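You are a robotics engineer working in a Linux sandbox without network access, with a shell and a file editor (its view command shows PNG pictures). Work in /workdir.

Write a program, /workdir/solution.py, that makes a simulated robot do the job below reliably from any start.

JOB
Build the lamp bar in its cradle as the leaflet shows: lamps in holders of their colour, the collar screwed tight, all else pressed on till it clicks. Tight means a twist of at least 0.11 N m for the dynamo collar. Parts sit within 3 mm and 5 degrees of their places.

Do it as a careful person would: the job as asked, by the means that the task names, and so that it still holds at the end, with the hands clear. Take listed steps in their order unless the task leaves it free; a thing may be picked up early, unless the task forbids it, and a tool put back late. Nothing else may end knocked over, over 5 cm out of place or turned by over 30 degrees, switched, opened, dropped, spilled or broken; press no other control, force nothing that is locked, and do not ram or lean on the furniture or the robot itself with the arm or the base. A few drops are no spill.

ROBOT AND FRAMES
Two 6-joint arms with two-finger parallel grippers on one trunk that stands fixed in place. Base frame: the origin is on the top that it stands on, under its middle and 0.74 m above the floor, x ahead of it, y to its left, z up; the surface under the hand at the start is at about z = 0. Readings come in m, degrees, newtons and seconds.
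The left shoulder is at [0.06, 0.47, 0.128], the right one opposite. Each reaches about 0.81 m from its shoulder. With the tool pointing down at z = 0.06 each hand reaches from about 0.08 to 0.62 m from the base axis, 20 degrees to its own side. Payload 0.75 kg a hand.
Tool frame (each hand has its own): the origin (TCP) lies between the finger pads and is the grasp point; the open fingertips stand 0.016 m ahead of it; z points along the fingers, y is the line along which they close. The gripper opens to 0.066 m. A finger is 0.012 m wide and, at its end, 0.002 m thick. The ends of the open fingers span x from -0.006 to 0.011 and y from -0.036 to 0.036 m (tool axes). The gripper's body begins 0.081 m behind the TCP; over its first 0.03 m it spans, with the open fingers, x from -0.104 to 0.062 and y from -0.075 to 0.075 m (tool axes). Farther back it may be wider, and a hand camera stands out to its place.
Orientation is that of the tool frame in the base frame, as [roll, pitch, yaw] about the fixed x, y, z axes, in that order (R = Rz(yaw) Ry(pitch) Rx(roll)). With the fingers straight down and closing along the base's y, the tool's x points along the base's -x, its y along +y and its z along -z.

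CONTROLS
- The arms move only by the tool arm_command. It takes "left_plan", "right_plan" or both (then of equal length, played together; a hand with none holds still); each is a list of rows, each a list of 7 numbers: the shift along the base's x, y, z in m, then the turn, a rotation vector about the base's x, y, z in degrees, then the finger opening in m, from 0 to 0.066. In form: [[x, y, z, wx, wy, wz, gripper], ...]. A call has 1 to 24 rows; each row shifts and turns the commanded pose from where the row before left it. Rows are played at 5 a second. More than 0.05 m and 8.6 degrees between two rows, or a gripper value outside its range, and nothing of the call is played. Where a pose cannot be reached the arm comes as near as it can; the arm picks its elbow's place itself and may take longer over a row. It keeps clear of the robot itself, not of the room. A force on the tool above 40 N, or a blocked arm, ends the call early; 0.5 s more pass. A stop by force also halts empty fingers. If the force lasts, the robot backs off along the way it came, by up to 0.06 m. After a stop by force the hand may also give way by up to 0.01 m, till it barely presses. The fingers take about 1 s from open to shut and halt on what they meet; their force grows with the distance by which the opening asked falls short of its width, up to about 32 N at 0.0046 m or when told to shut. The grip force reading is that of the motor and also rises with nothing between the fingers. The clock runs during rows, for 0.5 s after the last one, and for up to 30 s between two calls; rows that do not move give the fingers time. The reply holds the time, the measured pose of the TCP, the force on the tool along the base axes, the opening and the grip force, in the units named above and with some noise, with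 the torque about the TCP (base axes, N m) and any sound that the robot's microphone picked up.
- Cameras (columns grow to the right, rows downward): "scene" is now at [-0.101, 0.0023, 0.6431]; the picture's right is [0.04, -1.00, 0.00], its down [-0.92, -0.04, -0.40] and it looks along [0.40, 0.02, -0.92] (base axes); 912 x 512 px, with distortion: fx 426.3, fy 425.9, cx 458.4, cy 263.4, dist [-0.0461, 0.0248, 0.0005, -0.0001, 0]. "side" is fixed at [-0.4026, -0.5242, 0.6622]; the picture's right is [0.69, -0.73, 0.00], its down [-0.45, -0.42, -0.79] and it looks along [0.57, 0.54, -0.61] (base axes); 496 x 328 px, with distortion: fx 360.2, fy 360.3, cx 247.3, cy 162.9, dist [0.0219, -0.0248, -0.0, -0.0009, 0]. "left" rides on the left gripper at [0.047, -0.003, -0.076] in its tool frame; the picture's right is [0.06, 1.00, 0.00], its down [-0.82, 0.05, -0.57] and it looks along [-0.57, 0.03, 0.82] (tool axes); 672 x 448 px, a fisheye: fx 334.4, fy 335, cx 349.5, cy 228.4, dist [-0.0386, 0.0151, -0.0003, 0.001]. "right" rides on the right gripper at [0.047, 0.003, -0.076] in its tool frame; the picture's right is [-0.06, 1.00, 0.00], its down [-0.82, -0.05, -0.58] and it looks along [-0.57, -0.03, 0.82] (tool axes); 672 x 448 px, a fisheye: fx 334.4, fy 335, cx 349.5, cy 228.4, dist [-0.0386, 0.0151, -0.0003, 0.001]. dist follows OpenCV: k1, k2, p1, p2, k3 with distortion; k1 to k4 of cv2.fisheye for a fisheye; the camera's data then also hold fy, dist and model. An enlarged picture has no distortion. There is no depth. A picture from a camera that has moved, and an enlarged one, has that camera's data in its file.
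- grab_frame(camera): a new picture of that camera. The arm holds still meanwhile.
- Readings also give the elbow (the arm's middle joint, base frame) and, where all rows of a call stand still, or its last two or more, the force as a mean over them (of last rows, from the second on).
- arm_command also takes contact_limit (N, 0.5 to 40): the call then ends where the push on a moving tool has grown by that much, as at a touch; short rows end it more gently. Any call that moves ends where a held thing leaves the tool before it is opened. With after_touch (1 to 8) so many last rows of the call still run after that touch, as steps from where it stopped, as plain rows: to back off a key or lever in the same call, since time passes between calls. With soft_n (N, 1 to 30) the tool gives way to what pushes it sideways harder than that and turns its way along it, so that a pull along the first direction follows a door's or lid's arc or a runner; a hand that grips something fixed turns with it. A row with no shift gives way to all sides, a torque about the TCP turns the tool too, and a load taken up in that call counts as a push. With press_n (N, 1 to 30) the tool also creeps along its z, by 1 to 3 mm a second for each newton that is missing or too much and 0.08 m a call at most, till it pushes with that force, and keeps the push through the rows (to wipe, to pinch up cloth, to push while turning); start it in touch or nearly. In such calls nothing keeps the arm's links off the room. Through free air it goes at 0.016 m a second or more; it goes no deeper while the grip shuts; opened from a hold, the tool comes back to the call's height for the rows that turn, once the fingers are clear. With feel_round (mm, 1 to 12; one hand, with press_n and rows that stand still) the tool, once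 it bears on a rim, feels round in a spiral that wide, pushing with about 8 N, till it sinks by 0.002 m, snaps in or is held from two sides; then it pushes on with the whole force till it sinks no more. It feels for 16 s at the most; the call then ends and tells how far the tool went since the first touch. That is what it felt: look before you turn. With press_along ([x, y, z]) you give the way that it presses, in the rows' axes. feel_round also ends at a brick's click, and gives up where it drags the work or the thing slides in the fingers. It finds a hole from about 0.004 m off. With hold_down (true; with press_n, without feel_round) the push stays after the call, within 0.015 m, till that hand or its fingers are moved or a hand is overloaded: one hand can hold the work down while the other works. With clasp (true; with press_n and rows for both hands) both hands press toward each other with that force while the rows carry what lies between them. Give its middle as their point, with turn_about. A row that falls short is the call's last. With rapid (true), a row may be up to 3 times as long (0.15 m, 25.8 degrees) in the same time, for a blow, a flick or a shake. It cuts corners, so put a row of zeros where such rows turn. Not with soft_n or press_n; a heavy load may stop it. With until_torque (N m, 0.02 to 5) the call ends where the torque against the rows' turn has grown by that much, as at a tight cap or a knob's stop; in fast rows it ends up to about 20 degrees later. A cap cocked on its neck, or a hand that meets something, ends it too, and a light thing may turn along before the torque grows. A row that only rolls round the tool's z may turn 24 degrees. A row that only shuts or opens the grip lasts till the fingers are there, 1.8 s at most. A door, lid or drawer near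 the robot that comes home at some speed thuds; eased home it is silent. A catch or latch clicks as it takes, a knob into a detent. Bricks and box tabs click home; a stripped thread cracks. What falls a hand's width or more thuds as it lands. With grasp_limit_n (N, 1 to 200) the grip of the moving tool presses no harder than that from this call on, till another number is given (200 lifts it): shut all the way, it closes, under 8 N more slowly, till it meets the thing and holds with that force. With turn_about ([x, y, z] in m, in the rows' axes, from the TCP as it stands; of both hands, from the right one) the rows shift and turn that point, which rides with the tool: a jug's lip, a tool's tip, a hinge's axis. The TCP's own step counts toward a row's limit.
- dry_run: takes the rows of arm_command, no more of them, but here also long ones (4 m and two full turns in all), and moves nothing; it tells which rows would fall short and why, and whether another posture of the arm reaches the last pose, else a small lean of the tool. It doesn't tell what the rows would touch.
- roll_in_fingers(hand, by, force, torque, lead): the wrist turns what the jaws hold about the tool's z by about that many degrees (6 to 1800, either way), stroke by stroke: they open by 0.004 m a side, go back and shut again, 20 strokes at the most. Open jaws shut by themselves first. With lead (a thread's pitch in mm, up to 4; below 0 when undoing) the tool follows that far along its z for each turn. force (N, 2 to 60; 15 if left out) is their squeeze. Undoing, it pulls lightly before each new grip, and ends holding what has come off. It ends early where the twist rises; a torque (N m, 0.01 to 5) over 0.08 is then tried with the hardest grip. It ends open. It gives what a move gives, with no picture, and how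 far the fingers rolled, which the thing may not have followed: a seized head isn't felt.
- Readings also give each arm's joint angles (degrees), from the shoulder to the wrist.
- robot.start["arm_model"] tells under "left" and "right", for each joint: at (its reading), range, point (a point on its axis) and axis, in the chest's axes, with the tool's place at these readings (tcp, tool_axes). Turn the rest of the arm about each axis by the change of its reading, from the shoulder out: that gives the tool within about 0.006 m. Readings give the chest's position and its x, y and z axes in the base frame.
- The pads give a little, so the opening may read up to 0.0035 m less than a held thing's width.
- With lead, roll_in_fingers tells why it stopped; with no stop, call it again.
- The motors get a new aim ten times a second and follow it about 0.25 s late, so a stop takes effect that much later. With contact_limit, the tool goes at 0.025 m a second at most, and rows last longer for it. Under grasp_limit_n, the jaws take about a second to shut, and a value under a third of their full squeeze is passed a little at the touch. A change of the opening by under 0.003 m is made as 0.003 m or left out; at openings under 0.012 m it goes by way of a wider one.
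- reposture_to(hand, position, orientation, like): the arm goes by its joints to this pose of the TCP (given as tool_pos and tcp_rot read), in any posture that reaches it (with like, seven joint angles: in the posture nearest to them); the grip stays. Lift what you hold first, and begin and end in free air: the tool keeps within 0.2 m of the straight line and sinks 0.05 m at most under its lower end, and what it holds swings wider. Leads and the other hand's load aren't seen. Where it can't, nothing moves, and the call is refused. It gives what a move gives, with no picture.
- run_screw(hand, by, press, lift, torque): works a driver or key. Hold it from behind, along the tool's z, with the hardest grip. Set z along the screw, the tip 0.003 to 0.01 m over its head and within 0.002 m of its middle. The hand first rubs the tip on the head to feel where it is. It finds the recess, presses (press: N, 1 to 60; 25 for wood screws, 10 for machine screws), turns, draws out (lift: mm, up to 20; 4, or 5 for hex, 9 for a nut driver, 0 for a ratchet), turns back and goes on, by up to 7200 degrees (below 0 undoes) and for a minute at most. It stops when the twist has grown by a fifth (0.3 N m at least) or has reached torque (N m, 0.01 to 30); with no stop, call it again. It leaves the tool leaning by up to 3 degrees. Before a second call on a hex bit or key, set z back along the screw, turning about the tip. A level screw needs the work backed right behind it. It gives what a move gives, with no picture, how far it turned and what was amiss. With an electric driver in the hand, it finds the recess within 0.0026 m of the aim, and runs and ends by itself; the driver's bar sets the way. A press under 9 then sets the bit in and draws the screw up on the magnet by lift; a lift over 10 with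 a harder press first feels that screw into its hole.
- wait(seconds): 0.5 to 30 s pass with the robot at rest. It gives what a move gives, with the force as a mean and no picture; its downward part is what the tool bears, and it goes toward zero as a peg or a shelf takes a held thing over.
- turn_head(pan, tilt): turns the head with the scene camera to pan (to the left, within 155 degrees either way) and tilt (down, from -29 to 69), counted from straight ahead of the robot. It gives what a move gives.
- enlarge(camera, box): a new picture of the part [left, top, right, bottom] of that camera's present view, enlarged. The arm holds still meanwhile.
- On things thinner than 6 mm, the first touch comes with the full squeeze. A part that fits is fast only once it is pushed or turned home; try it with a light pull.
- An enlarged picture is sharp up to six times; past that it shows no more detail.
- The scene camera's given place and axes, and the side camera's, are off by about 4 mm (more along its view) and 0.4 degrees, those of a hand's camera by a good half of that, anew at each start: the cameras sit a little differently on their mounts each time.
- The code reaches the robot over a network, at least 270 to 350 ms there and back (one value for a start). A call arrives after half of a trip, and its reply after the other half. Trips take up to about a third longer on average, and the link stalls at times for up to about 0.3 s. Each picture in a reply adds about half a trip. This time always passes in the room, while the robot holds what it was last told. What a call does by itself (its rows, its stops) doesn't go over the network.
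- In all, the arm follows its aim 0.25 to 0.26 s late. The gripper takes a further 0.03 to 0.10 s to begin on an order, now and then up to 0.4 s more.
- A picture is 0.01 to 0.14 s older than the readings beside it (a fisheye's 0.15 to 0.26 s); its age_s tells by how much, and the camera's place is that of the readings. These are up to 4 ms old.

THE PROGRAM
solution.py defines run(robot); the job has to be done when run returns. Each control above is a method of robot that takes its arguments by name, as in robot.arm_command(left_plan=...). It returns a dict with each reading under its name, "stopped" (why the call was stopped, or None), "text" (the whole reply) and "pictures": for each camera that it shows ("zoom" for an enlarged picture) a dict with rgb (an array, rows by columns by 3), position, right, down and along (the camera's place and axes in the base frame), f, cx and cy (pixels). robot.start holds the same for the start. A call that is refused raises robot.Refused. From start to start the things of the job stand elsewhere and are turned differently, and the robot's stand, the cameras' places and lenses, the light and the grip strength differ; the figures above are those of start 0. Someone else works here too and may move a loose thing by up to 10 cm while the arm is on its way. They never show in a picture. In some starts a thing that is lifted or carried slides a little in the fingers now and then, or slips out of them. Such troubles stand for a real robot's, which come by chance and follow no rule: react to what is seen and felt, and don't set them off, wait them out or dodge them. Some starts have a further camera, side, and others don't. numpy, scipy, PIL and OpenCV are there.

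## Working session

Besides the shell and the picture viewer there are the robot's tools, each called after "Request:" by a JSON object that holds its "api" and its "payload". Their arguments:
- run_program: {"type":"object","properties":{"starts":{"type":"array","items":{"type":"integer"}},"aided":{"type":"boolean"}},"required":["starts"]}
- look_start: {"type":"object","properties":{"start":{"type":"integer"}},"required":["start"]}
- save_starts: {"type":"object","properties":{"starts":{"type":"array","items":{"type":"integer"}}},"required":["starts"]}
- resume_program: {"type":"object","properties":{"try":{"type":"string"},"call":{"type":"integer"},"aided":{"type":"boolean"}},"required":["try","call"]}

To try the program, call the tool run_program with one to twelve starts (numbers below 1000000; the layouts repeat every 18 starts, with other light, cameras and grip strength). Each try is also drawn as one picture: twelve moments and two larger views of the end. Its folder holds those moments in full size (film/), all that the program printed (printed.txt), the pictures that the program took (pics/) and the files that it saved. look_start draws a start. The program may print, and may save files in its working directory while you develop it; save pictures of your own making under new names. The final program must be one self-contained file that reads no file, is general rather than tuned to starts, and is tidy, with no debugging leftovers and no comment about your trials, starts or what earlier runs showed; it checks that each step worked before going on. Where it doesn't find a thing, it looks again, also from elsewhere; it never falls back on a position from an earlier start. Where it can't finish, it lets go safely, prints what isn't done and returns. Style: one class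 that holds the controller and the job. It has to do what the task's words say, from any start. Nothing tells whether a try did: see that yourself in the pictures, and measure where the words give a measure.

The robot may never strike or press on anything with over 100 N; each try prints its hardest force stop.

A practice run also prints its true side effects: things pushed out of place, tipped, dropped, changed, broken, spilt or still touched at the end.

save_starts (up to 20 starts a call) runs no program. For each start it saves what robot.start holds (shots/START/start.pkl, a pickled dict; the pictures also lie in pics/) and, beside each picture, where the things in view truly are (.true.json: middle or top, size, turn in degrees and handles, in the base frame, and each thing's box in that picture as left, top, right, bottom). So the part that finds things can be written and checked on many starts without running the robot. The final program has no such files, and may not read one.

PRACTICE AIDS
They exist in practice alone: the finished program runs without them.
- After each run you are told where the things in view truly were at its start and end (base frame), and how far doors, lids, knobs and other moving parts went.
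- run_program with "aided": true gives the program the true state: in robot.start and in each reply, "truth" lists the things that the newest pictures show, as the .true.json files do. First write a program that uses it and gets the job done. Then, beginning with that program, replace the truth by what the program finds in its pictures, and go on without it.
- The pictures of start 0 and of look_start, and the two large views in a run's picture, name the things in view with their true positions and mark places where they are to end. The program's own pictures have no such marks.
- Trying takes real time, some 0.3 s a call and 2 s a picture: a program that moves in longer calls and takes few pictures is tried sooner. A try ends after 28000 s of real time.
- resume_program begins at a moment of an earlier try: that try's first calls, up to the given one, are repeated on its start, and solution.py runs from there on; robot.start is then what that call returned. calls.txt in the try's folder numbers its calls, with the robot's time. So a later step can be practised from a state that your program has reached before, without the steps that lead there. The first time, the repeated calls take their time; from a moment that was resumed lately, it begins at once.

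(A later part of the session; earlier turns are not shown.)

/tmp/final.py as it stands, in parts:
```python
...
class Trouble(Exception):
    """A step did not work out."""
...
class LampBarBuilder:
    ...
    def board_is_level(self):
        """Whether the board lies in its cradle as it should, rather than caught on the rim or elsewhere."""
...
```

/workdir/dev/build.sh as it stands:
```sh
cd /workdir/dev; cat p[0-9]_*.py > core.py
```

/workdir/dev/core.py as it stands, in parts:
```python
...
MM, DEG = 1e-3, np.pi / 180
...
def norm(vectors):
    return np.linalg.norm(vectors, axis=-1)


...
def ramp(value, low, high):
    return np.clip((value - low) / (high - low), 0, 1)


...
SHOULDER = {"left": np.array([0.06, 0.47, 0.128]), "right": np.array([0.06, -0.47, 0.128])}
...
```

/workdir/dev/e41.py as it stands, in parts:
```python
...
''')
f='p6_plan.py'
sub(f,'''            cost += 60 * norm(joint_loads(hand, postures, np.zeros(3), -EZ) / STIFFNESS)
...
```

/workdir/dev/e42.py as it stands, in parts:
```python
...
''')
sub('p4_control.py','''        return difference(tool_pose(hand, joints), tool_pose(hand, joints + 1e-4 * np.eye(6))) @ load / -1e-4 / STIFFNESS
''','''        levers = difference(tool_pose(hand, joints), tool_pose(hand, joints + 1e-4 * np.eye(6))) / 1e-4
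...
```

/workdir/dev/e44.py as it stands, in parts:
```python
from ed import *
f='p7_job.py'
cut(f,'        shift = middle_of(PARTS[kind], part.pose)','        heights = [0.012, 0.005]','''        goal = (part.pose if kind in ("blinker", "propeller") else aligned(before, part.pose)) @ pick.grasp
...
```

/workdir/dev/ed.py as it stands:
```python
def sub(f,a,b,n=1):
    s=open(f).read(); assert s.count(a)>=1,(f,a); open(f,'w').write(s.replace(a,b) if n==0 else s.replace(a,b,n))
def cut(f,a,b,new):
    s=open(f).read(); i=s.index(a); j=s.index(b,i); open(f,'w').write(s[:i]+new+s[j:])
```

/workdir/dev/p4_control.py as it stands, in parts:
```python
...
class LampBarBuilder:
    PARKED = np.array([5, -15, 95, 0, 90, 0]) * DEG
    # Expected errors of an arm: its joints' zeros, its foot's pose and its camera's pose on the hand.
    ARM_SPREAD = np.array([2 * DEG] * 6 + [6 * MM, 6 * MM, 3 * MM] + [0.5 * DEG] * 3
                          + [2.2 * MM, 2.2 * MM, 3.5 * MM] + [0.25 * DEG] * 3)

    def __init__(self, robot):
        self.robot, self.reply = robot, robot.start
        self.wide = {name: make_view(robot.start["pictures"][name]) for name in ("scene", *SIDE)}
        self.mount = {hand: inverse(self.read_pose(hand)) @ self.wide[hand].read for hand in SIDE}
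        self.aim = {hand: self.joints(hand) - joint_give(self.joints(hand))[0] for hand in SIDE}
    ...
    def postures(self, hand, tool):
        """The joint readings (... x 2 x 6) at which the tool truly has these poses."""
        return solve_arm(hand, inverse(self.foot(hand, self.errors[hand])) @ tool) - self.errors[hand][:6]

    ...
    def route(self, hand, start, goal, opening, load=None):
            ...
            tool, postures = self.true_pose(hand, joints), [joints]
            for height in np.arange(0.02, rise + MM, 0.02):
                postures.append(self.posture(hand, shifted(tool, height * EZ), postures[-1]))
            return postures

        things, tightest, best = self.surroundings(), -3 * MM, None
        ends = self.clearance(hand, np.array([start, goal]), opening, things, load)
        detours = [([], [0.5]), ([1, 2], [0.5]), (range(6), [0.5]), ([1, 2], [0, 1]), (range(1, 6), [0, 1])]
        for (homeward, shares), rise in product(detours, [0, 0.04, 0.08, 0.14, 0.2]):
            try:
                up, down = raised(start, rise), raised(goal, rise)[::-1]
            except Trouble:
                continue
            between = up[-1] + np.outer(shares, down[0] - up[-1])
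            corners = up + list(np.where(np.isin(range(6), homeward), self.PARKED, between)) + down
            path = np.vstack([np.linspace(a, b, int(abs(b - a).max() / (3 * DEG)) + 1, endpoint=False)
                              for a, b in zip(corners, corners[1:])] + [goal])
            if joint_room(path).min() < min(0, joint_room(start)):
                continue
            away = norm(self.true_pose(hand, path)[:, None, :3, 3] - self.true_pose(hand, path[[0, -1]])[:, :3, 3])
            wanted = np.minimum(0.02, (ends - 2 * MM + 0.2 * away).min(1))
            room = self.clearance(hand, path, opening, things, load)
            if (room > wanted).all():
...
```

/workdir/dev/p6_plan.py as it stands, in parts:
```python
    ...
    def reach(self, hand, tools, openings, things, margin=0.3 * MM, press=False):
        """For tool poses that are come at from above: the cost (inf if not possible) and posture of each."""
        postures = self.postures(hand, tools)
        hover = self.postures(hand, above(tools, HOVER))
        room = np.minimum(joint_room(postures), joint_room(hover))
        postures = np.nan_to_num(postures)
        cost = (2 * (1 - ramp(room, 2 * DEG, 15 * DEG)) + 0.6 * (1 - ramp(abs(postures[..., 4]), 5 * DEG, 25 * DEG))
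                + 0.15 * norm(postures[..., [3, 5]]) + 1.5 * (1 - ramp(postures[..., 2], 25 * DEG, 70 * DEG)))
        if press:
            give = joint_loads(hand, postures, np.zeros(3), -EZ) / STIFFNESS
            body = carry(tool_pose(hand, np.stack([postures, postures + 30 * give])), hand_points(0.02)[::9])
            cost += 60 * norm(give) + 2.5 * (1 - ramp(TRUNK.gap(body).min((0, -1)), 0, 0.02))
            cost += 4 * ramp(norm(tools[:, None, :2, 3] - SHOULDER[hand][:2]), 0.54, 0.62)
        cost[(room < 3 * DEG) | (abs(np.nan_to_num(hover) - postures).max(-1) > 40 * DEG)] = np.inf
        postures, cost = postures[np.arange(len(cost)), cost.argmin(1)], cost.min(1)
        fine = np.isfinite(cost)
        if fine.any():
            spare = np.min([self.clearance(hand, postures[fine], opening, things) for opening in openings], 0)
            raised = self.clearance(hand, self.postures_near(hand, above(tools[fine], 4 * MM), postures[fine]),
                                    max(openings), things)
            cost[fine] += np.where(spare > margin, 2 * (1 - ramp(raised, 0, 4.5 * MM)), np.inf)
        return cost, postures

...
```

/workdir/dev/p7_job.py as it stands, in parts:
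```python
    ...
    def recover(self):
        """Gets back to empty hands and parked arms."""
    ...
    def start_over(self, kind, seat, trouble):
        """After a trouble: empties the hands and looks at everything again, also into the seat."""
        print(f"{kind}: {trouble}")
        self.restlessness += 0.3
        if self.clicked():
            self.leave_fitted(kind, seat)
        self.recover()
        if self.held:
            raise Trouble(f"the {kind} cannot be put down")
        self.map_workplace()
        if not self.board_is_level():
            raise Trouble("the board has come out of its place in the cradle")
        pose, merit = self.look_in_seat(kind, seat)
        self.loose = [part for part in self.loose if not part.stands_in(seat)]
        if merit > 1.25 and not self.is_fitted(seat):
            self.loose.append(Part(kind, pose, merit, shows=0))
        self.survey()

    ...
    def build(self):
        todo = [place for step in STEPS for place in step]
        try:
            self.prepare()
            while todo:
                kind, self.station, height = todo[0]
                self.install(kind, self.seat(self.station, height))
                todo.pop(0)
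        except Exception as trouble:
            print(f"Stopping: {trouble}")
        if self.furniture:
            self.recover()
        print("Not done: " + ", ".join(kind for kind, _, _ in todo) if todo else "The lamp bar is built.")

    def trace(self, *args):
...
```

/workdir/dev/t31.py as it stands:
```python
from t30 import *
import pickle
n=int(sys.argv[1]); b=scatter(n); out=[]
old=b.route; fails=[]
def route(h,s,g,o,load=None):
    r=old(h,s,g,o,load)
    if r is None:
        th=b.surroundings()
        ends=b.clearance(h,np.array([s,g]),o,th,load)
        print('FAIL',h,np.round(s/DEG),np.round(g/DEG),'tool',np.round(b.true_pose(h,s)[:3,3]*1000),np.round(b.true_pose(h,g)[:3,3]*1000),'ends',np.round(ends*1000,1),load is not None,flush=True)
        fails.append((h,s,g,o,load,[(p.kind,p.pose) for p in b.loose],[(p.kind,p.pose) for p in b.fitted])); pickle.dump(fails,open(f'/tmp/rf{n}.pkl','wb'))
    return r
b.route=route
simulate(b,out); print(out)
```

```bash
cd /workdir/dev; cat > /tmp/e.py <<'E'
from ed import *
sub('p4_control.py','''    PARKED = np.array([5, -15, 95, 0, 90, 0]) * DEG
''','''    PARKED, TUCKED = np.array([[5, -15, 95, 0, 90, 0], [5, -20, 125, 0, 75, 0]]) * DEG
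''')
sub('p4_control.py','''        for (homeward, shares), rise in product(detours, [0, 0.04, 0.08, 0.14, 0.2]):''',
'''        for home, (homeward, shares), rise in product([self.PARKED, self.TUCKED], detours, [0, 0.04, 0.08, 0.14, 0.2]):''')
sub('p4_control.py','''np.where(np.isin(range(6), homeward), self.PARKED, between)''','''np.where(np.isin(range(6), homeward), home, between)''')
sub('p6_plan.py','''        if press:
            give =''','''        span = norm(tools[:, None, :2, 3] - SHOULDER[hand][:2])
        cost += 6 * ramp(postures[..., 0], 85 * DEG, 105 * DEG) * ramp(span, 0.3, 0.45)  # behind the trunk
        if press:
            give =''')
sub('p6_plan.py','''4 * ramp(norm(tools[:, None, :2, 3] - SHOULDER[hand][:2]), 0.54, 0.62)''','''4 * ramp(span, 0.54, 0.62)''')
E
PYTHONPATH=. python /tmp/e.py; sh build.sh; export OMP_NUM_THREADS=1; (timeout 500 python t31.py 107 > /tmp/a107.txt 2>&1 &); timeout 400 python t31.py 108; sleep 30; cat /tmp/a107.txt
```

```text
[]
```

```bash
cd /workdir/dev; cat p5_seeing.py
```

```text
    # ------------------------------------------------------------ looking

    def camera_error(self, camera):
        """What turns a camera's pose as it is read into its true one."""
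        if camera == "scene":
            return self.scene_error
        read = self.read_pose(camera) @ self.mount[camera]
        return self.tool(camera) @ self.mount[camera] @ nudge(self.errors[camera][12:]) @ inverse(read)

    def camera_now(self, camera):
        """The camera's wide view as it stands now, without a new picture."""
        wide = self.wide[camera]
        if camera in SIDE:
            wide.read = self.read_pose(camera) @ self.mount[camera]
        wide.pose = self.camera_error(camera) @ wide.read
        return wide

    def look(self, camera, target=None, width=0.2, held=False):
        """A new picture; with a target, which may be held, an enlarged one of about that width around it."""
        if target is None:
            view = make_view(self.call("grab_frame", camera=camera)["pictures"][camera])
            self.wide[camera] = view
        else:
            wide = self.camera_now(camera)
            size = np.array(wide.rgb.shape[1::-1])
            share = np.clip(width / norm(target - wide.pose[:3, 3]) * wide.focal[0] / size[0], 1 / 6, 0.9)
            corner = np.clip(pixels(wide, target) - share * size / 2, 0, size * (1 - share))
            box = [int(value) for value in (*corner, *(corner + share * size))]
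            view = make_view(self.call("enlarge", camera=camera, box=box)["pictures"]["zoom"])
        view.camera, view.pose = camera, self.camera_error(camera) @ view.read
        distance = view.pose[2, 3] / max(-view.pose[2, 2], 0.5) if target is None else norm(target - view.pose[:3, 3])
        self.mask_robot(view, distance if held else np.inf)
        if camera not in self.table_hue:
            self.table_hue[camera] = self.learn_table_hue(view)
        view.grain = view.focal[0] / distance * MM
        view.slack = 2 * MM * (view.pose[:3, 2] if target is None else unit(target - view.pose[:3, 3]))
        view.maps = colour_maps(view, self.table_hue[camera], view.grain)
        view.soft = cv2.GaussianBlur(view.smooth, (0, 0), 0.3 * view.grain)
        if view.grain > 5:
            view.blur = view.grain / 5
            view.smooth = cv2.GaussianBlur(view.smooth, (0, 0), 0.6 * view.blur)
        return view

    def mask_robot(self, view, within):
        """Marks what is hidden by as much of the robot as is within a distance from the camera."""
        for hand in SIDE:
            tool, margin = self.tool(hand), 0.012 if view.camera == hand else 0.002
            pieces = [carry(tool, piece_points(piece, 5 * MM))
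                      for piece in hand_pieces(self.reply[hand + "_gripper_width"])[5 if view.camera == hand else 0:]]
            if view.camera != hand:
                elbow, wrist, _ = arm_links(hand, self.joints(hand) + self.errors[hand][:6])
                ball = 0.035 * np.vstack([circle(8), EZ, -EZ])
                pieces += [np.vstack([start + ball, elbow + ball]) for start in (SHOULDER[hand], wrist)]
            for points in pieces:
                cover(view.free, view, points[norm(points - view.pose[:3, 3]) < within], margin * view.focal[0])
        for thing, pose in self.robot_body():
            hide(view.free, view, thing, pose, within=within)

    def without_held(self, view):
        """A copy of a view in which what the held part hides is marked, too."""
        view = SimpleNamespace(**{**vars(view), "free": view.free.copy()})
        if self.held:
            hide(view.free, view, PARTS[self.held.kind], self.held_pose(), 3 * view.grain)
        return view

    @staticmethod
    def robot_body():
        return [(TRUNK, np.eye(4))] + [(ARM_FOOT, frame(SHOULDER[hand] * [1, 1, 0])) for hand in SIDE]

    def learn_table_hue(self, view):
        spots = pixels(view, floor_grid(0.01)[15:-15, 20:-20])
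        tones = lookup(log_colours(cv2.blur(view.rgb, (3, 3))), spots)[lookup(view.free, spots) > 0.99]
        hue = self.table_hue.get("scene", np.median(tones[:, :2], 0))
        for reach in 0.14, 0.1, 0.08, 0.08:
            hue = np.median(np.vstack([hue, tones[norm(tones[:, :2] - hue) < reach, :2]]), 0)
        return hue

    # ------------------------------------------------------------ the workplace

    def find_bar(self, view):
        """The bar's pose, roughly, from the row of its coloured holders."""
        grid = floor_grid(2 * MM) + HOLDER_Z * MM * EZ
        spots = pixels(view, grid)
        plan = {name: cv2.blur(lookup(view.maps[name] * view.free, spots), (5, 5))
                for name in ("red", "green", "yellow", "pale")}
        options = []
        for heading in np.arange(-45, 46) * DEG:
            score = sum(np.roll(plan[colour], np.int32(np.round([y * np.sin(heading) / 2, -y * np.cos(heading) / 2])),
                                (0, 1)) for y, colour in HOLDERS + [(0, "pale")])
            score = cv2.blur(score, (3, 3))
            options.append((score.max(), heading, *grid.reshape(-1, 3)[score.argmax(), :2]))
        score, heading, x, y = max(options)
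        if score < 3:
            raise Trouble("the bar is not to be seen")
        return frame((x, y, 0), heading * EZ)

    def find_racks(self, view):
        """The racks' poses, roughly, from the dark wood beside the cradle."""
        grid = floor_grid(4 * MM) + 6 * MM * EZ
        wood = view.maps["wood"] * view.free
        cover(wood, view, carry(self.furniture["bar"], FURNITURE["bar"].hull), 2)
        patch = np.stack(np.meshgrid(*[np.arange(-40, 41) * 4 * MM] * 2, [3 * MM], indexing="ij"), -1)[:, :, 0]
        for name in "lamp rack", "plug rack":
            plan, options = lookup(wood, pixels(view, grid)), []
            for heading in np.arange(-90, 90, 3) * DEG:
                gap = FURNITURE[name].solids[0].gap(carry(turned(EZ, -heading), patch))
                score = cv2.filter2D(plan, -1, np.float32((gap < 0) - 0.5 * (gap > 0) * (gap < 0.012)))
                options.append((score.max(), heading, *grid.reshape(-1, 3)[score.argmax(), :2]))
            _, heading, x, y = max(options)
            self.furniture[name] = frame((x, y, 0), heading * EZ)
            cover(wood, view, carry(self.furniture[name], FURNITURE[name].hull), 1)

    def find_leaflet(self, view):
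        """The leaflet's pose from where its foot ends the table's hue."""
        def poses(steps):
            return self.furniture["bar"] @ frame(0.25 * EX) @ flat_steps(steps) @ LEAFLET_LEAN

        def merit(steps):
            shows = [lookup(view.maps["table"], pixels(view, carry(poses(steps), points))).mean(-1)
                     for points in (border * [1, 1 + 2 * reach, 1] - reach * 0.42 * EZ for reach in (0.01, 0.03))]
            hidden = lookup(view.maps["table"], pixels(view, carry(poses(steps), border * [1, 0.98, 1] + 0.004 * EZ)))
            return np.mean(shows, 0) - hidden.mean(-1)

        border = np.vstack([np.linspace(-0.21 * EY, 0.21 * EY, 30)]
                           + [np.linspace(0 * EZ, 0.1 * EZ, 12) + side * 0.21 * EY for side in (1, -1)])
        self.leaflet = poses(best_guess(merit, (0.02, 0.02, 4 * DEG), first=3000)[0])

    def fit_furniture(self, views, with_camera):
        """Lays the outlines of the racks, and with the camera's own error also the bar's, on the pictures."""
        names = list(FURNITURE)

        def sightings(numbers):
            error = moved(self.wide["scene"].pose, numbers[:6]) @ inverse(self.wide["scene"].pose)
            return [(view, inverse(error @ view.pose) @ self.furniture[name] @ flat_steps(steps), FURNITURE[name])
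                    for view in views for name, steps in zip(names, numbers[6:].reshape(-1, 3))]

        spread = np.array([4 * MM, 4 * MM, 7 * MM] + [0.4 * DEG] * 3 + [10 * MM, 10 * MM, 3 * DEG] * 3)
        spread[:9] *= 1 if with_camera else 1e-4
        numbers = fit_edges(sightings, spread, (12, 9, 6, 4, 3, 2))[0]
        for name, steps in zip(names, numbers[6:].reshape(-1, 3)):
            self.furniture[name] = self.furniture[name] @ flat_steps(steps)
        error = moved(self.wide["scene"].pose, numbers[:6]) @ inverse(self.wide["scene"].pose)
        self.scene_error = error @ self.scene_error
        for view in views + [self.wide["scene"]]:
            view.pose = self.scene_error @ view.read

    def map_workplace(self):
        """Finds the racks and the leaflet; at first also the bar, and calibrates the head's camera on them."""
        view, first = self.look("scene"), not self.furniture
        if first:
            self.furniture["bar"] = self.find_bar(view)
        self.find_racks(view)
        self.fit_furniture([self.look("scene", (self.furniture["bar"] @ [x, y, 0, 1])[:3], 0.36)
                            for x in (0.0, 0.13) for y in (0.16, -0.12)], with_camera=first)
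        self.find_leaflet(view)

    # ------------------------------------------------------------ calibrating the arms

    def locate_camera(self, hand):
        """Measures a hand camera's true pose on the furniture, and with it learns the arm's errors anew."""
        view, joints = self.look(hand), self.joints(hand)
        for part in self.loose:
            hide(view.free, view, PARTS[part.kind], part.pose, 2)
        doubt = np.array([6 * MM] * 3 + [2.5 * DEG] * 3) / (1 + len(self.fixes[hand])) ** 0.7
        bar = self.furniture["bar"]
        rough = best_guess(lambda steps: likeness(view, SOCKETS, view.pose @ inverse(view.pose @ nudge(steps)) @ bar),
                           doubt, first=2000)[0]

        def sightings(steps):
            return [(view, inverse(view.pose @ nudge(steps)) @ pose, FURNITURE[name])
                    for name, pose in self.furniture.items()]

        steps, information, share = fit_edges(sightings, 3 * doubt, (8, 6, 4, 3, 2, 2), rough)
        self.trace("camera", steps / ([MM] * 3 + [DEG] * 3), share)
        if share < 0.3:
            return
        scatter = np.linalg.inv(information) + np.diag([0.25 * MM] * 3 + [0.06 * DEG] * 3) ** 2
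        slack = inverse(tool_pose(hand, joints)) @ self.read_pose(hand)
        self.fixes[hand].append((joints, slack, view.pose @ nudge(steps), np.linalg.cholesky(np.linalg.inv(scatter)).T))
        self.learn_errors(hand)

    def learn_errors(self, hand):
        joints, slack, seen, weights = map(np.array, zip(*self.fixes[hand]))

        def misses(scaled):
            errors = scaled * self.ARM_SPREAD
            camera = self.true_pose(hand, joints, errors) @ slack @ self.mount[hand] @ nudge(errors[12:])
            return np.append(weights @ difference(np.eye(4), inverse(seen) @ camera)[..., None], scaled)

        fit = least_squares(misses, self.errors[hand] / self.ARM_SPREAD, loss="soft_l1", f_scale=2.5)
        self.errors[hand] = fit.x * self.ARM_SPREAD

    def calibrate_arm(self, hand):
        """Looks at the furniture from postures that differ in every joint."""
        side = -SIDE[hand]
        for x, y, z, heading, lean, roll in CALIBRATION_POSES:
            place = (self.furniture["bar"] @ [x, side * y, z, 1])[:3]
            tool = leaning(place, bearing(SHOULDER[hand] - place) + side * heading * DEG, lean * DEG, side * roll * DEG)
            joints = self.postures(hand, tool)[0]
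            if joint_room(joints) > 2 * DEG and self.clearance(hand, joints[None], 0.066, self.surroundings()) > 0.02:
                with suppress(Trouble):
                    self.travel(hand, joints)
                    self.locate_camera(hand)
        self.park(hand)
        if len(self.fixes[hand]) < 4:
            raise Trouble(f"the {hand} arm could not be calibrated")

    # ------------------------------------------------------------ finding the parts

    def fixtures(self):
        return [(FURNITURE[name], pose) for name, pose in self.furniture.items()]

    def come_to_rest(self, thing, pose, eye):
        """Slides a pose along the line of sight till the thing rests on the table or the furniture."""
        sight = unit(eye - middle_of(thing, pose))
        poses = shifted(pose, np.outer(np.arange(-0.02, 0.045, 0.5 * MM), sight))
        points = carry(poses, thing.cloud)
        clear = (self.gaps(points, self.fixtures()).min(1) > -1.2 * MM) & (points[..., 2].min(1) > -0.25 * MM)
        return poses[np.argmax(clear)] if clear.any() else pose

    def may_lean(self, thing, pose):
        """Whether a thing lies so near to an edge of the furniture that it may be propped up on it."""
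        feet = (carry(pose, thing.cloud) * [1, 1, 0])[::3, None] + 4 * MM * circle(6)
        heights = np.arange(3, 30, 3) * MM
        solid = self.gaps(feet.reshape(-1, 1, 3) + heights[:, None] * EZ, self.fixtures()) < 0
        return bool(np.ptp(solid.sum(1)) > 0)

    def rest_doubts(self, kind, pose, shift, turn):
        """The ways in which a resting part's pose may be off."""
        axis, leans = pose[:3, 2], self.may_lean(PARTS[kind], pose)
        if abs(axis[2]) > 0.7:
            turns = [turn * axis] * (kind in FITTING_TURNS) + [7 * DEG * EX, 7 * DEG * EY] * leans
        else:
            roll = 45 * DEG * (kind == "dynamo") + 18 * DEG * (kind == "blinker" and leans)
            turns = [turn * EZ, (9 if leans else 0.3) * DEG * unit(np.cross(EZ, axis)), roll * axis]
        return doubts(np.diag([shift, shift, shift * (0.8 if leans else 0.4)]), [way for way in turns if way.any()])

    def refit(self, view, kind, pose, shift, tries):
        """A resting part's pose, near a given one, as a view shows it, and its merit."""
        for _ in range(1 + self.may_lean(PARTS[kind], pose)):
            pose, merit = locate([view], PARTS[kind], pose, self.rest_doubts(kind, pose, shift, 8 * DEG), tries)
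        return pose, merit

    def match(self, view, spot, kind):
        """The resting pose in which a kind of part best explains what shows near a spot, and its merit."""
        thing, eye = PARTS[kind], view.pose[:3, 3]
        options = []
        for tilt, roll, odds in RESTS[kind]:
            rest = turned(EY, tilt * DEG) @ turned(EZ, roll * DEG) @ frame(-thing.middle)
            height = -carry(rest, thing.hull)[:, 2].min()
            place = spot + (eye - spot) * (height - spot[2]) / (eye[2] - spot[2])
            for heading in np.arange(4 if 45 < tilt < 135 else 1) * 90 * DEG:
                def poses(steps):
                    return frame(place) @ flat_steps(steps + [0, 0, heading]) @ rest

                steps, merit = best_guess(lambda steps: likeness(view, thing, poses(steps)),
                                          (5 * MM, 5 * MM, 30 * DEG), first=150, rounds=3)
                options.append((merit + odds, odds, poses(steps)))
        options.sort(key=lambda option: -option[0])
        results = []
        for merit, odds, pose in options[:4]:
            if merit > options[0][0] - 0.2:
                pose, merit = self.refit(view, kind, self.come_to_rest(thing, pose, eye), 1.5 * MM, 300)
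                results.append((merit + odds, self.come_to_rest(thing, pose, eye)))
        return max(results, key=lambda result: result[0])

    def unexplained(self, view):
        """For each colour, where it shows on the table though nothing known is there."""
        open_ = np.zeros_like(view.free)
        edge = 0.96 * np.linspace(TABLE, np.roll(TABLE, 1, 0), 20).reshape(-1, 3)
        cover(open_, view, carry(self.furniture["bar"], edge), value=1)
        open_ *= view.free
        cover(open_, view, carry(self.leaflet, LEAFLET.hull), 2 * view.grain)
        hide(open_, view, SOCKETS, self.furniture["bar"], 2.5 * view.grain)
        for part in self.loose + self.fitted:
            hide(open_, view, PARTS[part.kind], part.pose, 2.5 * view.grain)
        off_board = np.ones_like(open_)
        cover(off_board, view, carry(self.furniture["bar"], BOARD.rims[:, :3]), 3 * view.grain)
        shown = {**view.maps, "grey": view.maps["grey"] * np.maximum(off_board, view.maps["white"] > 0.8)}
        return {colour: np.uint8(shown[colour] * open_ > 0.5) for colour in KINDS_BY_COLOUR}

    def survey(self, camera="scene", least=1.15):
        """Brings the list of loose parts up to date: drops those that are gone and identifies new ones."""
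        view = self.look(camera)
        self.loose = [part for part in self.loose if not self.is_gone(view, part)]
        closeups, tried = [], np.ones(view.free.shape, np.uint8)
        for _ in range(32):
            masks = self.unexplained(view)
            wanted = [colour for colour, kinds in KINDS_BY_COLOUR.items() if any(map(self.still_needed, kinds))]
            depths = {colour: cv2.distanceTransform(masks[colour] * tried, cv2.DIST_L2, 3) for colour in wanted}
            colour = max(depths, key=lambda name: depths[name].max(), default=None)
            if not colour or depths[colour].max() < max(3.5 * view.grain, 1.5):
                break
            row, column = np.unravel_index(depths[colour].argmax(), tried.shape)
            labels = cv2.connectedComponents(masks[colour])[1]
            blob = np.argwhere(labels == labels[row, column])[:, ::-1]
            near = blob[norm(blob - [column, row]) < 18 * view.grain]
            options = [(0, None, None, None)]
            for kind in filter(self.still_needed, KINDS_BY_COLOUR[colour]):
                if kind != "propeller" or np.ptp(blob, axis=0).max() > 70 * view.grain:
                    spot = on_level(view, (blob if kind == "propeller" else near).mean(0), 0.012)
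                    closeup = self.closeup(camera, closeups, spot, 0.085 if kind == "propeller" else 0.04)
                    options.append((*self.match(closeup, spot, kind), kind, closeup))
            merit, pose, kind, closeup = max(options, key=lambda option: option[0])
            cv2.circle(tried, (int(column), int(row)), int(6 * view.grain), 0, -1)
            kind and self.trace("found", closeup, kind, pose, pose, merit, pose[:3, 3] / MM)
            if merit > least:
                self.loose.append(Part(kind, pose, merit, likeness(view, PARTS[kind], pose)))
            else:
                tried[tuple((blob if np.ptp(blob, axis=0).max() > 170 * view.grain else near).T[::-1])] = 0
        for kind in KIT:
            ranked = sorted(self.loose_parts(kind), key=lambda part: part.failures * 0.2 - part.merit)
            self.loose = [part for part in self.loose if part not in ranked[self.still_needed(kind):]]

    def look_in_seat(self, kind, seat):
        """The pose and merit of the part that best explains what stands in a seat, at whatever height."""
        view = self.look("scene", seat[:3, 3] + 0.025 * EZ)
        ways = doubts([0.6 * MM * EX, 0.6 * MM * EY, 3 * MM * EZ], [3 * DEG * EX, 3 * DEG * EY])
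        pose, merit = max((locate([view], PARTS[kind], shifted(seat, height * MM * EZ), ways)
                           for height in np.arange(1, STAGES[kind][-1], 5)), key=lambda found: found[1])
        self.trace("inseat", view, kind, pose, seat, merit)
        return pose, merit

    def built_up(self, parts):
        """The board with parts on it as one thing, in the bar's frame."""
        return shape(BOARD, *FITTINGS, *[placed(solid, (inverse(self.furniture["bar"]) @ part.pose)[:3, 3])
                                         for part in parts for solid in PARTS[part.kind].solids])

    def board_is_level(self):
        """Whether the board lies in its cradle as it should, rather than caught on the rim or elsewhere."""
        bar, thing = self.furniture["bar"], self.built_up(self.fitted)
        views = [self.without_held(self.look("scene", self.seat(y, 30)[:3, 3], 0.26)) for y in (100, -100)]
        for view in views:
            view.slack = np.zeros(3)
        ways = doubts([0.4 * MM * EX, 0.6 * MM * EY], [DEG * bar[:3, 1], 0.1 * DEG * EZ])
        shares = [lay_on_edges(views, thing, bar @ pose, ways, (4, 3, 2, 2))[1] for pose in BOARD_POSES]
        self.trace("board", np.array(shares) * 100)
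        return shares[0] > 0.22 and max(shares) < 1.15 * shares[0] + 0.02

    def loose_parts(self, kind):
        return [part for part in self.loose if part.kind == kind]

    def still_needed(self, kind):
        return KIT[kind] - sum(part.kind == kind for part in self.fitted)

    def closeup(self, camera, closeups, spot, radius):
        """An enlarged picture that takes in a spot; one of those given, if it does."""
        for view in closeups[-3:]:
            if lookup(np.ones_like(view.free), pixels(view, spot + radius * circle(8))).min() > 0.99:
                return view
        closeups[:] = closeups[-2:] + [self.look(camera, spot, max(0.26 if camera == "scene" else 0, 3.8 * radius))]
        return closeups[-1]

    @staticmethod
    def is_gone(view, part):
        thing = PARTS[part.kind]
        in_view = lookup(view.free, pixels(view, carry(part.pose, thing.cloud))).mean() > 0.8
        return in_view and likeness(view, thing, part.pose) < part.shows - 0.2

    def search(self, kind):
        """Looks for a kind of part: again from the head, and then with the hands from all over the table."""
        for hand in SIDE:
            self.park(hand)
        self.survey()
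        for (x, y), hand in product(LOOKOUTS, SIDE):
            if self.loose_parts(kind):
                return
            place = np.array([x, -SIDE[hand] * y, 0.2])
            with suppress(Trouble):
                tool = leaning(place, bearing(SHOULDER[hand] - place), -12 * DEG, 0)
                self.travel(hand, self.posture(hand, tool, self.PARKED))
                self.survey(hand, 1.05)
            self.park(hand)
        if not self.loose_parts(kind):
            self.survey(least=0.9)
        if not self.loose_parts(kind):
            raise Trouble(f"no {kind} is to be found")
```

```bash
cd /workdir/dev; cat /tmp/a107.txt; cat > /tmp/e.py <<'E'
from ed import *
sub('p7_job.py','''        except Exception as trouble:
            print(f"Stopping: {trouble}")
        if self.furniture:
            self.recover()
        print("Not done: " + ", ".join(kind for kind, _, _ in todo) if todo else "The lamp bar is built.")
''','''            self.recover()
            if not self.board_is_level():
                raise Trouble("the board does not lie level in its cradle")
            print("The lamp bar is built.")
        except Exception as trouble:
            print(f"Not done: {trouble}. Still to fit: {', '.join(kind for kind, _, _ in todo) or 'nothing'}.")
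            if self.furniture:
                self.recover()
''')
E
PYTHONPATH=. python /tmp/e.py; sh build.sh; python final.py ../solution.py; wc ../solution.py; cat final.py; cat exp.py; cat sol_whole.py; python -c "
import ast,sys; ast.parse(open('../solution.py').read())"; grep -n "trace" ../solution.py
```

```text
  2090  13830 112943 ../solution.py
"""Writes the self-contained program: core.py without its trace calls."""
import ast,sys
src=open('/workdir/dev/core.py').read(); L=src.split('\n'); drop=set()
for n in ast.walk(ast.parse(src)):
    if isinstance(n,ast.Expr) and 'self.trace(' in ast.unparse(n): drop|=set(range(n.lineno-1,n.end_lineno))
    if isinstance(n,ast.FunctionDef) and n.name=='trace': drop|=set(range(n.lineno-2,n.end_lineno))
out='\n'.join(l for i,l in enumerate(L) if i not in drop); compile(out,'s','exec')
assert 'trace' not in out
open(sys.argv[1],'w').write(out)
for i,l in enumerate(out.split('\n')):
    if len(l)>120: print('long',i+1,len(l),l.strip()[:70])
import sys,time,pickle,os
from core import *
np.set_printoptions(precision=2, suppress=True, linewidth=170)
KEYS='errors fixes scene_error table_hue furniture leaflet loose fitted held aim opening mount'.split()
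def tilt_of(pose): return np.arctan2(norm(pose[:2, 2]), pose[2, 2])
def dump(b,f):
    pickle.dump({k:getattr(b,k) for k in KEYS},open(f,'wb'))
def restore(b,f):
    for k,v in pickle.load(open(f,'rb')).items(): setattr(b,k,v)
def begin(robot,f=None):
    b=LampBarBuilder(robot)
    for h in SIDE: b.follow(h,[b.PARKED])
    b.call('turn_head',pan=0,tilt=63)
    if f:
        aim=b.aim; restore(b,f); b.aim=aim; b.look('scene')
    return b
def say(b,h,tag=''):
    r=b.reply; T=b.tool(h)
    print(tag,'t',r['clock'],'p',T[:3,3]*1000,'F',r[h+'_force'],'w',r[h+'_gripper_width'],r['stopped'],flush=True)
def extra(r): return ' | '.join(l for l in r['text'].split('\n') if not l.startswith(('left_','right_','chest','head','clock')))
class Counted:
    """Counts the calls, so that a checkpoint knows its call number."""
    def __init__(s,robot,n=0): s.r=robot; s.n=n; s.start=robot.start; s.Refused=robot.Refused; s.log=open('log.pkl','wb'); s.note=lambda:None
    def __getattr__(s,k):
        f=getattr(s.r,k)
        def g(**a):
            s.n+=1; r=f(**a)
            pickle.dump((s.n,k,a,{x:y for x,y in r.items() if x not in('pictures','text')},extra(r),s.note()),s.log); s.log.flush()
            return r
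        return g
def slim(v):
    if hasattr(v,'maps'): v.maps=None
def checkpoint(b,name,**more):
    d={k:v for k,v in b.__dict__.items() if k not in('robot','prepare')}
    d['wide']={k:SimpleNamespace(**{a:x for a,x in vars(v).items() if a not in('maps','soft','smooth')}) for k,v in d['wide'].items()}
    pickle.dump((b.robot.n,d,more),open(name+'.ck','wb')); print('CHECKPOINT',name,b.robot.n,flush=True)
def watch(b): b.robot.note=lambda:({h:b.aim[h].copy() for h in SIDE},{h:np.array(b.strain[h]) for h in SIDE},b.held and b.held.kind)
def resume(robot,f):
    n,d,more=pickle.load(open('/workdir/runs/'+f+'.ck','rb'))
    b=LampBarBuilder.__new__(LampBarBuilder); b.__dict__.update(d); b.robot=Counted(robot,n); b.__dict__.setdefault('clicks',Counter()); b.__dict__.setdefault('station',0); b.__dict__.setdefault('strain',dict.fromkeys(SIDE,0)); watch(b)
    for p in b.loose: p.__dict__.setdefault('failures',0)
    return b,SimpleNamespace(**more)
def near(b,kind,xy): return min((p for p in b.loose if p.kind==kind),key=lambda p:norm(p.pose[:2,3]*1000-xy))
def draw(v,thing,pose,im=None,col=(255,0,255),r=12):
    im=v.rgb.copy() if im is None else im
    P,_,_=outline(thing,(inverse(pose)@v.pose)[:3,3])
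    for u in pixels(v,carry(pose,P)): cv2.circle(im,tuple(int(a*16) for a in np.clip(u,-9,2000)),r,col,-1,cv2.LINE_AA,4)
    return im
SHOTS=[]
def shot(im,f='m.png',n=3,w=520):
    SHOTS.append(cv2.resize(im,(w,w*2//3),interpolation=cv2.INTER_AREA)); H,W=SHOTS[0].shape[:2]
    o=np.zeros((H*((len(SHOTS)+n-1)//n),W*n,3),np.uint8)
    for k,i in enumerate(SHOTS): o[k//n*H:k//n*H+H,k%n*W:k%n*W+W]=i
    cv2.imwrite(f,o[...,::-1])
def six(a,b):
    d=difference(a,b); return np.append(d[:3]*1000,d[3:]/DEG)
def keep(v,name,**more):
    pickle.dump((SimpleNamespace(**{k:x for k,x in v.__dict__.items() if k not in('maps','smooth')}),more),open(name+'.view','wb'))
def stash(self,tag,v,*a):
    d={k:x for k,x in v.__dict__.items() if k not in('maps','smooth','soft','rgb','free')}; os.makedirs('v',exist_ok=True)
    pickle.dump((d,cv2.imencode('.png',v.rgb)[1],cv2.imencode('.png',np.uint8(v.free))[1],self.table_hue[v.camera],dict(self.furniture,n=self.robot.n),[x for x in a if not hasattr(x,'solids')]),open(f'v/{len(TILES):03d}_{tag}.pkl','wb'))
def unstash(f):
    d,rgb,free,hue,fur,a=pickle.load(open(f,'rb')); v=SimpleNamespace(**d); v.rgb=cv2.imdecode(rgb,-1); v.free=np.float32(cv2.imdecode(free,-1))
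    v.smooth=cv2.GaussianBlur(v.rgb.astype(np.float32),(0,0),0.8); v.maps=colour_maps(v,hue,v.grain); v.soft=cv2.GaussianBlur(v.smooth,(0,0),0.3*v.grain)
    if v.grain>5: v.smooth=cv2.GaussianBlur(v.smooth,(0,0),0.6*v.blur)
    b=LampBarBuilder.__new__(LampBarBuilder); b.n=fur.pop('n',0); b.furniture=fur; return b,v,a
def trace(self,tag,*a):
    if a and hasattr(a[0],'rgb'): stash(self,tag,*a)
    if tag=='seat':
        v,th,pose,seat=a[:4]; im=draw(v,th,pose,r=8); u=pixels(v,seat[:3,3]); im=cv2.getRectSubPix(im,(260,260),tuple(map(float,np.clip(u,130,np.array(v.rgb.shape[1::-1])-130))))
        tile(im,f'{len(TILES)} {tag}'); print(f'  #{len(TILES)-1}',tag,*[np.round(x,2) for x in a[4:]],flush=True)
    elif a and hasattr(a[0],'rgb'):
        v,k,pose,prior=a[:4]; th=PARTS[k]; im=draw(v,th,pose,r=int(10+v.grain)); u=pixels(v,(pose@[*th.middle,1])[:3])
        r=int(v.grain*1000*min(1.5*norm(th.hull-th.middle).max(),0.06))+5; im=cv2.getRectSubPix(im,(2*r,2*r),tuple(map(float,np.clip(u,0,v.rgb.shape[1::-1]))))
        tile(im,f'{len(TILES)} {tag}')
        if tag!='hold2': print(f'  #{len(TILES)-1}',tag,v.camera,k,six(prior@frame(th.middle),pose@frame(th.middle)).round(1),*[np.round(x,2) for x in a[4:]],flush=True)
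    else: print(' ',round(self.reply['clock']),tag,*[np.round(x,3 if np.ndim(x)==0 else 1) if isinstance(x,(float,np.ndarray,list)) else x for x in a],flush=True)
TILES=[]
def tile(im,txt='',n=6,w=260):
    im=cv2.resize(im,(w,w),interpolation=cv2.INTER_AREA); cv2.putText(im,txt,(2,14),0,0.5,(255,255,0)); TILES.append(im)
    k0=(len(TILES)-1)//36*36; T=TILES[k0:]; o=np.zeros((w*((len(T)+n-1)//n),w*n,3),np.uint8)
    for k,i in enumerate(T): o[k//n*w:k//n*w+w,k%n*w:k%n*w+w]=i
    cv2.imwrite(f't{k0//36}.png',o[...,::-1])
LampBarBuilder.trace=trace
def push(b,place,Fs):
    for F in Fs:
        z=(b.tool(b.held.hand)@b.held.in_hand)[2,3]-place[2,3]
        if b.bear(shifted(place,max(z-3*MM,0)*EZ),F): return True
def peek(b,cam,p,w=0.1):
    v=b.look(cam,p,w); H,W=v.rgb.shape[:2]; tile(v.rgb[:,(W-H)//2:(W+H)//2],cam); return v

class Dev(LampBarBuilder):
    def install(self,kind,seat):
        if getattr(self,'skip',0): self.skip-=1; return
        checkpoint(self,'s%02d'%len(self.fitted)); print('  cpu %.0f'%time.process_time()); return super().install(kind,seat)
    def start_over(self,kind,seat,trouble):
        import traceback
        if not isinstance(trouble,Trouble): print(''.join(traceback.format_exception(trouble))[-700:])
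        return super().start_over(kind,seat,trouble)
def whole(robot):
    import io,contextlib
    f=open('trace.txt','w',buffering=1)
    try:
        with contextlib.redirect_stdout(f):
            if robot.start['clock']>0:
                src,_,code=open('/workdir/dev/from.txt').read().strip().partition('\n'); b,m=resume(robot,src); b.__class__=Dev; b.prepare=lambda:None; exec(code,globals(),dict(b=b,robot=robot))
                b.skip=len(b.fitted); b.build()
            else:
                b=Dev(Counted(robot)); watch(b); b.build()
    finally:
        f.close(); L=open('trace.txt').read().split('\n')
        print('\n'.join(l for l in L if l and not l.startswith((' ','CHECK')))[-900:]); print('tries',sum(' try ' in l for l in L),'picks',sum(' == ' in l for l in L))
import sys
sys.path.insert(0, '/workdir/dev')
from exp import *


def run(robot):
    whole(robot)
```

```bash
cd /workdir/dev; cat /tmp/a107.txt; ps aux | grep t31 | head -2; export OMP_NUM_THREADS=1; cp core.py /tmp/core_045.py; nohup nice -n 15 python t30.py 111 200 1 > /tmp/g0.txt 2>&1 &
```

```text
agent    10230  0.0  0.0   7696  3244 ?        S    20:12   0:00 timeout 500 python t31.py 107
```

Request:
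{"api": "run_program", "payload": {"starts": [100,101]}}

```text
start 100: the program ran to its end; ended at 1400 s after 660 calls; force stops 0; side effects: none; picture: runs/045_start100/film.png
truly, at the start (base frame, m): dynamo middle [0.396, -0.137, 0.012], turned -44.0 degrees; dynamo collar middle [0.42, -0.059, 0.021], turned -84.0 degrees; blinker block middle [0.41, -0.294, 0.007], turned 72.0 degrees; red lamp middle [0.425, 0.245, 0.007], turned 166.0 degrees; green lamp middle [0.268, 0.306, 0.007], turned -175.0 degrees; yellow lamp middle [0.433, 0.187, 0.007], turned 92.0 degrees; yellow lamp middle [0.262, 0.398, 0.007], turned -173.0 degrees; green lamp middle [0.496, 0.262, 0.007], turned 138.0 degrees; red lamp middle [0.351, 0.12, 0.013], turned 2.0 degrees; lamp lens middle [0.397, 0.306, 0.012], turned 107.0 degrees; lamp lens middle [0.434, 0.08, 0.012], turned -78.0 degrees; lamp lens middle [0.28, 0.03, 0.012], turned 132.0 degrees; lamp lens middle [0.374, 0.377, 0.012], turned 144.0 degrees; lamp lens middle [0.361, 0.029, 0.018], turned -108.0 degrees; lamp lens middle [0.211, 0.249, 0.012], turned 130.0 degrees; propeller middle [0.23, -0.417, 0.008], turned -155.0 degrees
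truly, at the end (base frame, m): dynamo middle [0.221, -0.014, 0.06], turned 90.0 degrees; dynamo collar middle [0.22, -0.014, 0.045], turned -66.0 degrees; blinker block middle [0.22, -0.064, 0.031], turned -90.0 degrees; red lamp middle [0.22, 0.151, 0.034], turned 119.0 degrees; green lamp middle [0.221, 0.111, 0.034], turned 116.0 degrees; yellow lamp middle [0.221, -0.098, 0.034], turned -104.0 degrees; yellow lamp middle [0.221, 0.071, 0.034], turned 74.0 degrees; green lamp middle [0.221, -0.138, 0.034], turned -136.0 degrees; red lamp middle [0.22, -0.178, 0.034], turned -56.0 degrees; lamp lens middle [0.22, 0.071, 0.039], turned 105.0 degrees; lamp lens middle [0.22, -0.139, 0.039], turned -129.0 degrees; lamp lens middle [0.22, -0.179, 0.039], turned -91.0 degrees; lamp lens middle [0.22, 0.111, 0.039], turned 89.0 degrees; lamp lens middle [0.22, -0.099, 0.039], turned -104.0 degrees; lamp lens middle [0.22, 0.151, 0.039], turned 17.0 degrees; propeller middle [0.23, -0.001, 0.076], turned 150.0 degrees
The lamp bar is built.

start 101: the program ran to its end; ended at 1513 s after 756 calls; force stops 0; side effects: none; picture: runs/045_start101/film.png
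truly, at the start (base frame, m): dynamo middle [0.318, 0.281, 0.012], turned 53.0 degrees; dynamo collar middle [0.395, -0.119, 0.027], turned 6.0 degrees; blinker block middle [0.283, -0.26, 0.007], turned 95.0 degrees; red lamp middle [0.463, 0.037, 0.007], turned -145.0 degrees; green lamp middle [0.187, 0.29, 0.007], turned 154.0 degrees; yellow lamp middle [0.229, 0.354, 0.007], turned 1.0 degrees; yellow lamp middle [0.336, 0.226, 0.007], turned -127.0 degrees; green lamp middle [0.468, -0.131, 0.007], turned 57.0 degrees; red lamp middle [0.247, 0.279, 0.007], turned 169.0 degrees; lamp lens middle [0.487, 0.317, 0.012], turned 79.0 degrees; lamp lens middle [0.276, 0.403, 0.012], turned -91.0 degrees; lamp lens middle [0.42, 0.091, 0.018], turned 104.0 degrees; lamp lens middle [0.555, 0.336, 0.012], turned -53.0 degrees; lamp lens middle [0.475, 0.386, 0.012], turned 50.0 degrees; lamp lens middle [0.2, 0.081, 0.012], turned 49.0 degrees; propeller middle [0.336, -0.438, 0.008], turned -45.0 degrees
truly, at the end (base frame, m): dynamo middle [0.27, 0.037, 0.06], turned 90.0 degrees; dynamo collar middle [0.27, 0.037, 0.045], turned -73.0 degrees; blinker block middle [0.27, -0.013, 0.031], turned 89.0 degrees; red lamp middle [0.271, -0.128, 0.034], turned -119.0 degrees; green lamp middle [0.27, 0.162, 0.034], turned 124.0 degrees; yellow lamp middle [0.271, -0.048, 0.034], turned -166.0 degrees; yellow lamp middle [0.27, 0.122, 0.034], turned -61.0 degrees; green lamp middle [0.271, -0.088, 0.034], turned -134.0 degrees; red lamp middle [0.27, 0.201, 0.034], turned -29.0 degrees; lamp lens middle [0.27, 0.162, 0.039], turned 104.0 degrees; lamp lens middle [0.27, 0.202, 0.039], turned 135.0 degrees; lamp lens middle [0.27, 0.122, 0.039], turned 105.0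 degrees; lamp lens middle [0.271, -0.128, 0.039], turned -120.0 degrees; lamp lens middle [0.271, -0.088, 0.039], turned -90.0 degrees; lamp lens middle [0.271, -0.048, 0.039], turned -89.0 degrees; propeller middle [0.301, 0.005, 0.028], turned -100.0 degrees
dynamo: the dynamo cannot be fitted as it is held
red lamp: the red lamp is not where it was
propeller: stopped in row 16 (right hand): the held thing left the tool; the commanded pose is now the measured one
Not done: no propeller is to be found. Still to fit: propeller, cap.
```

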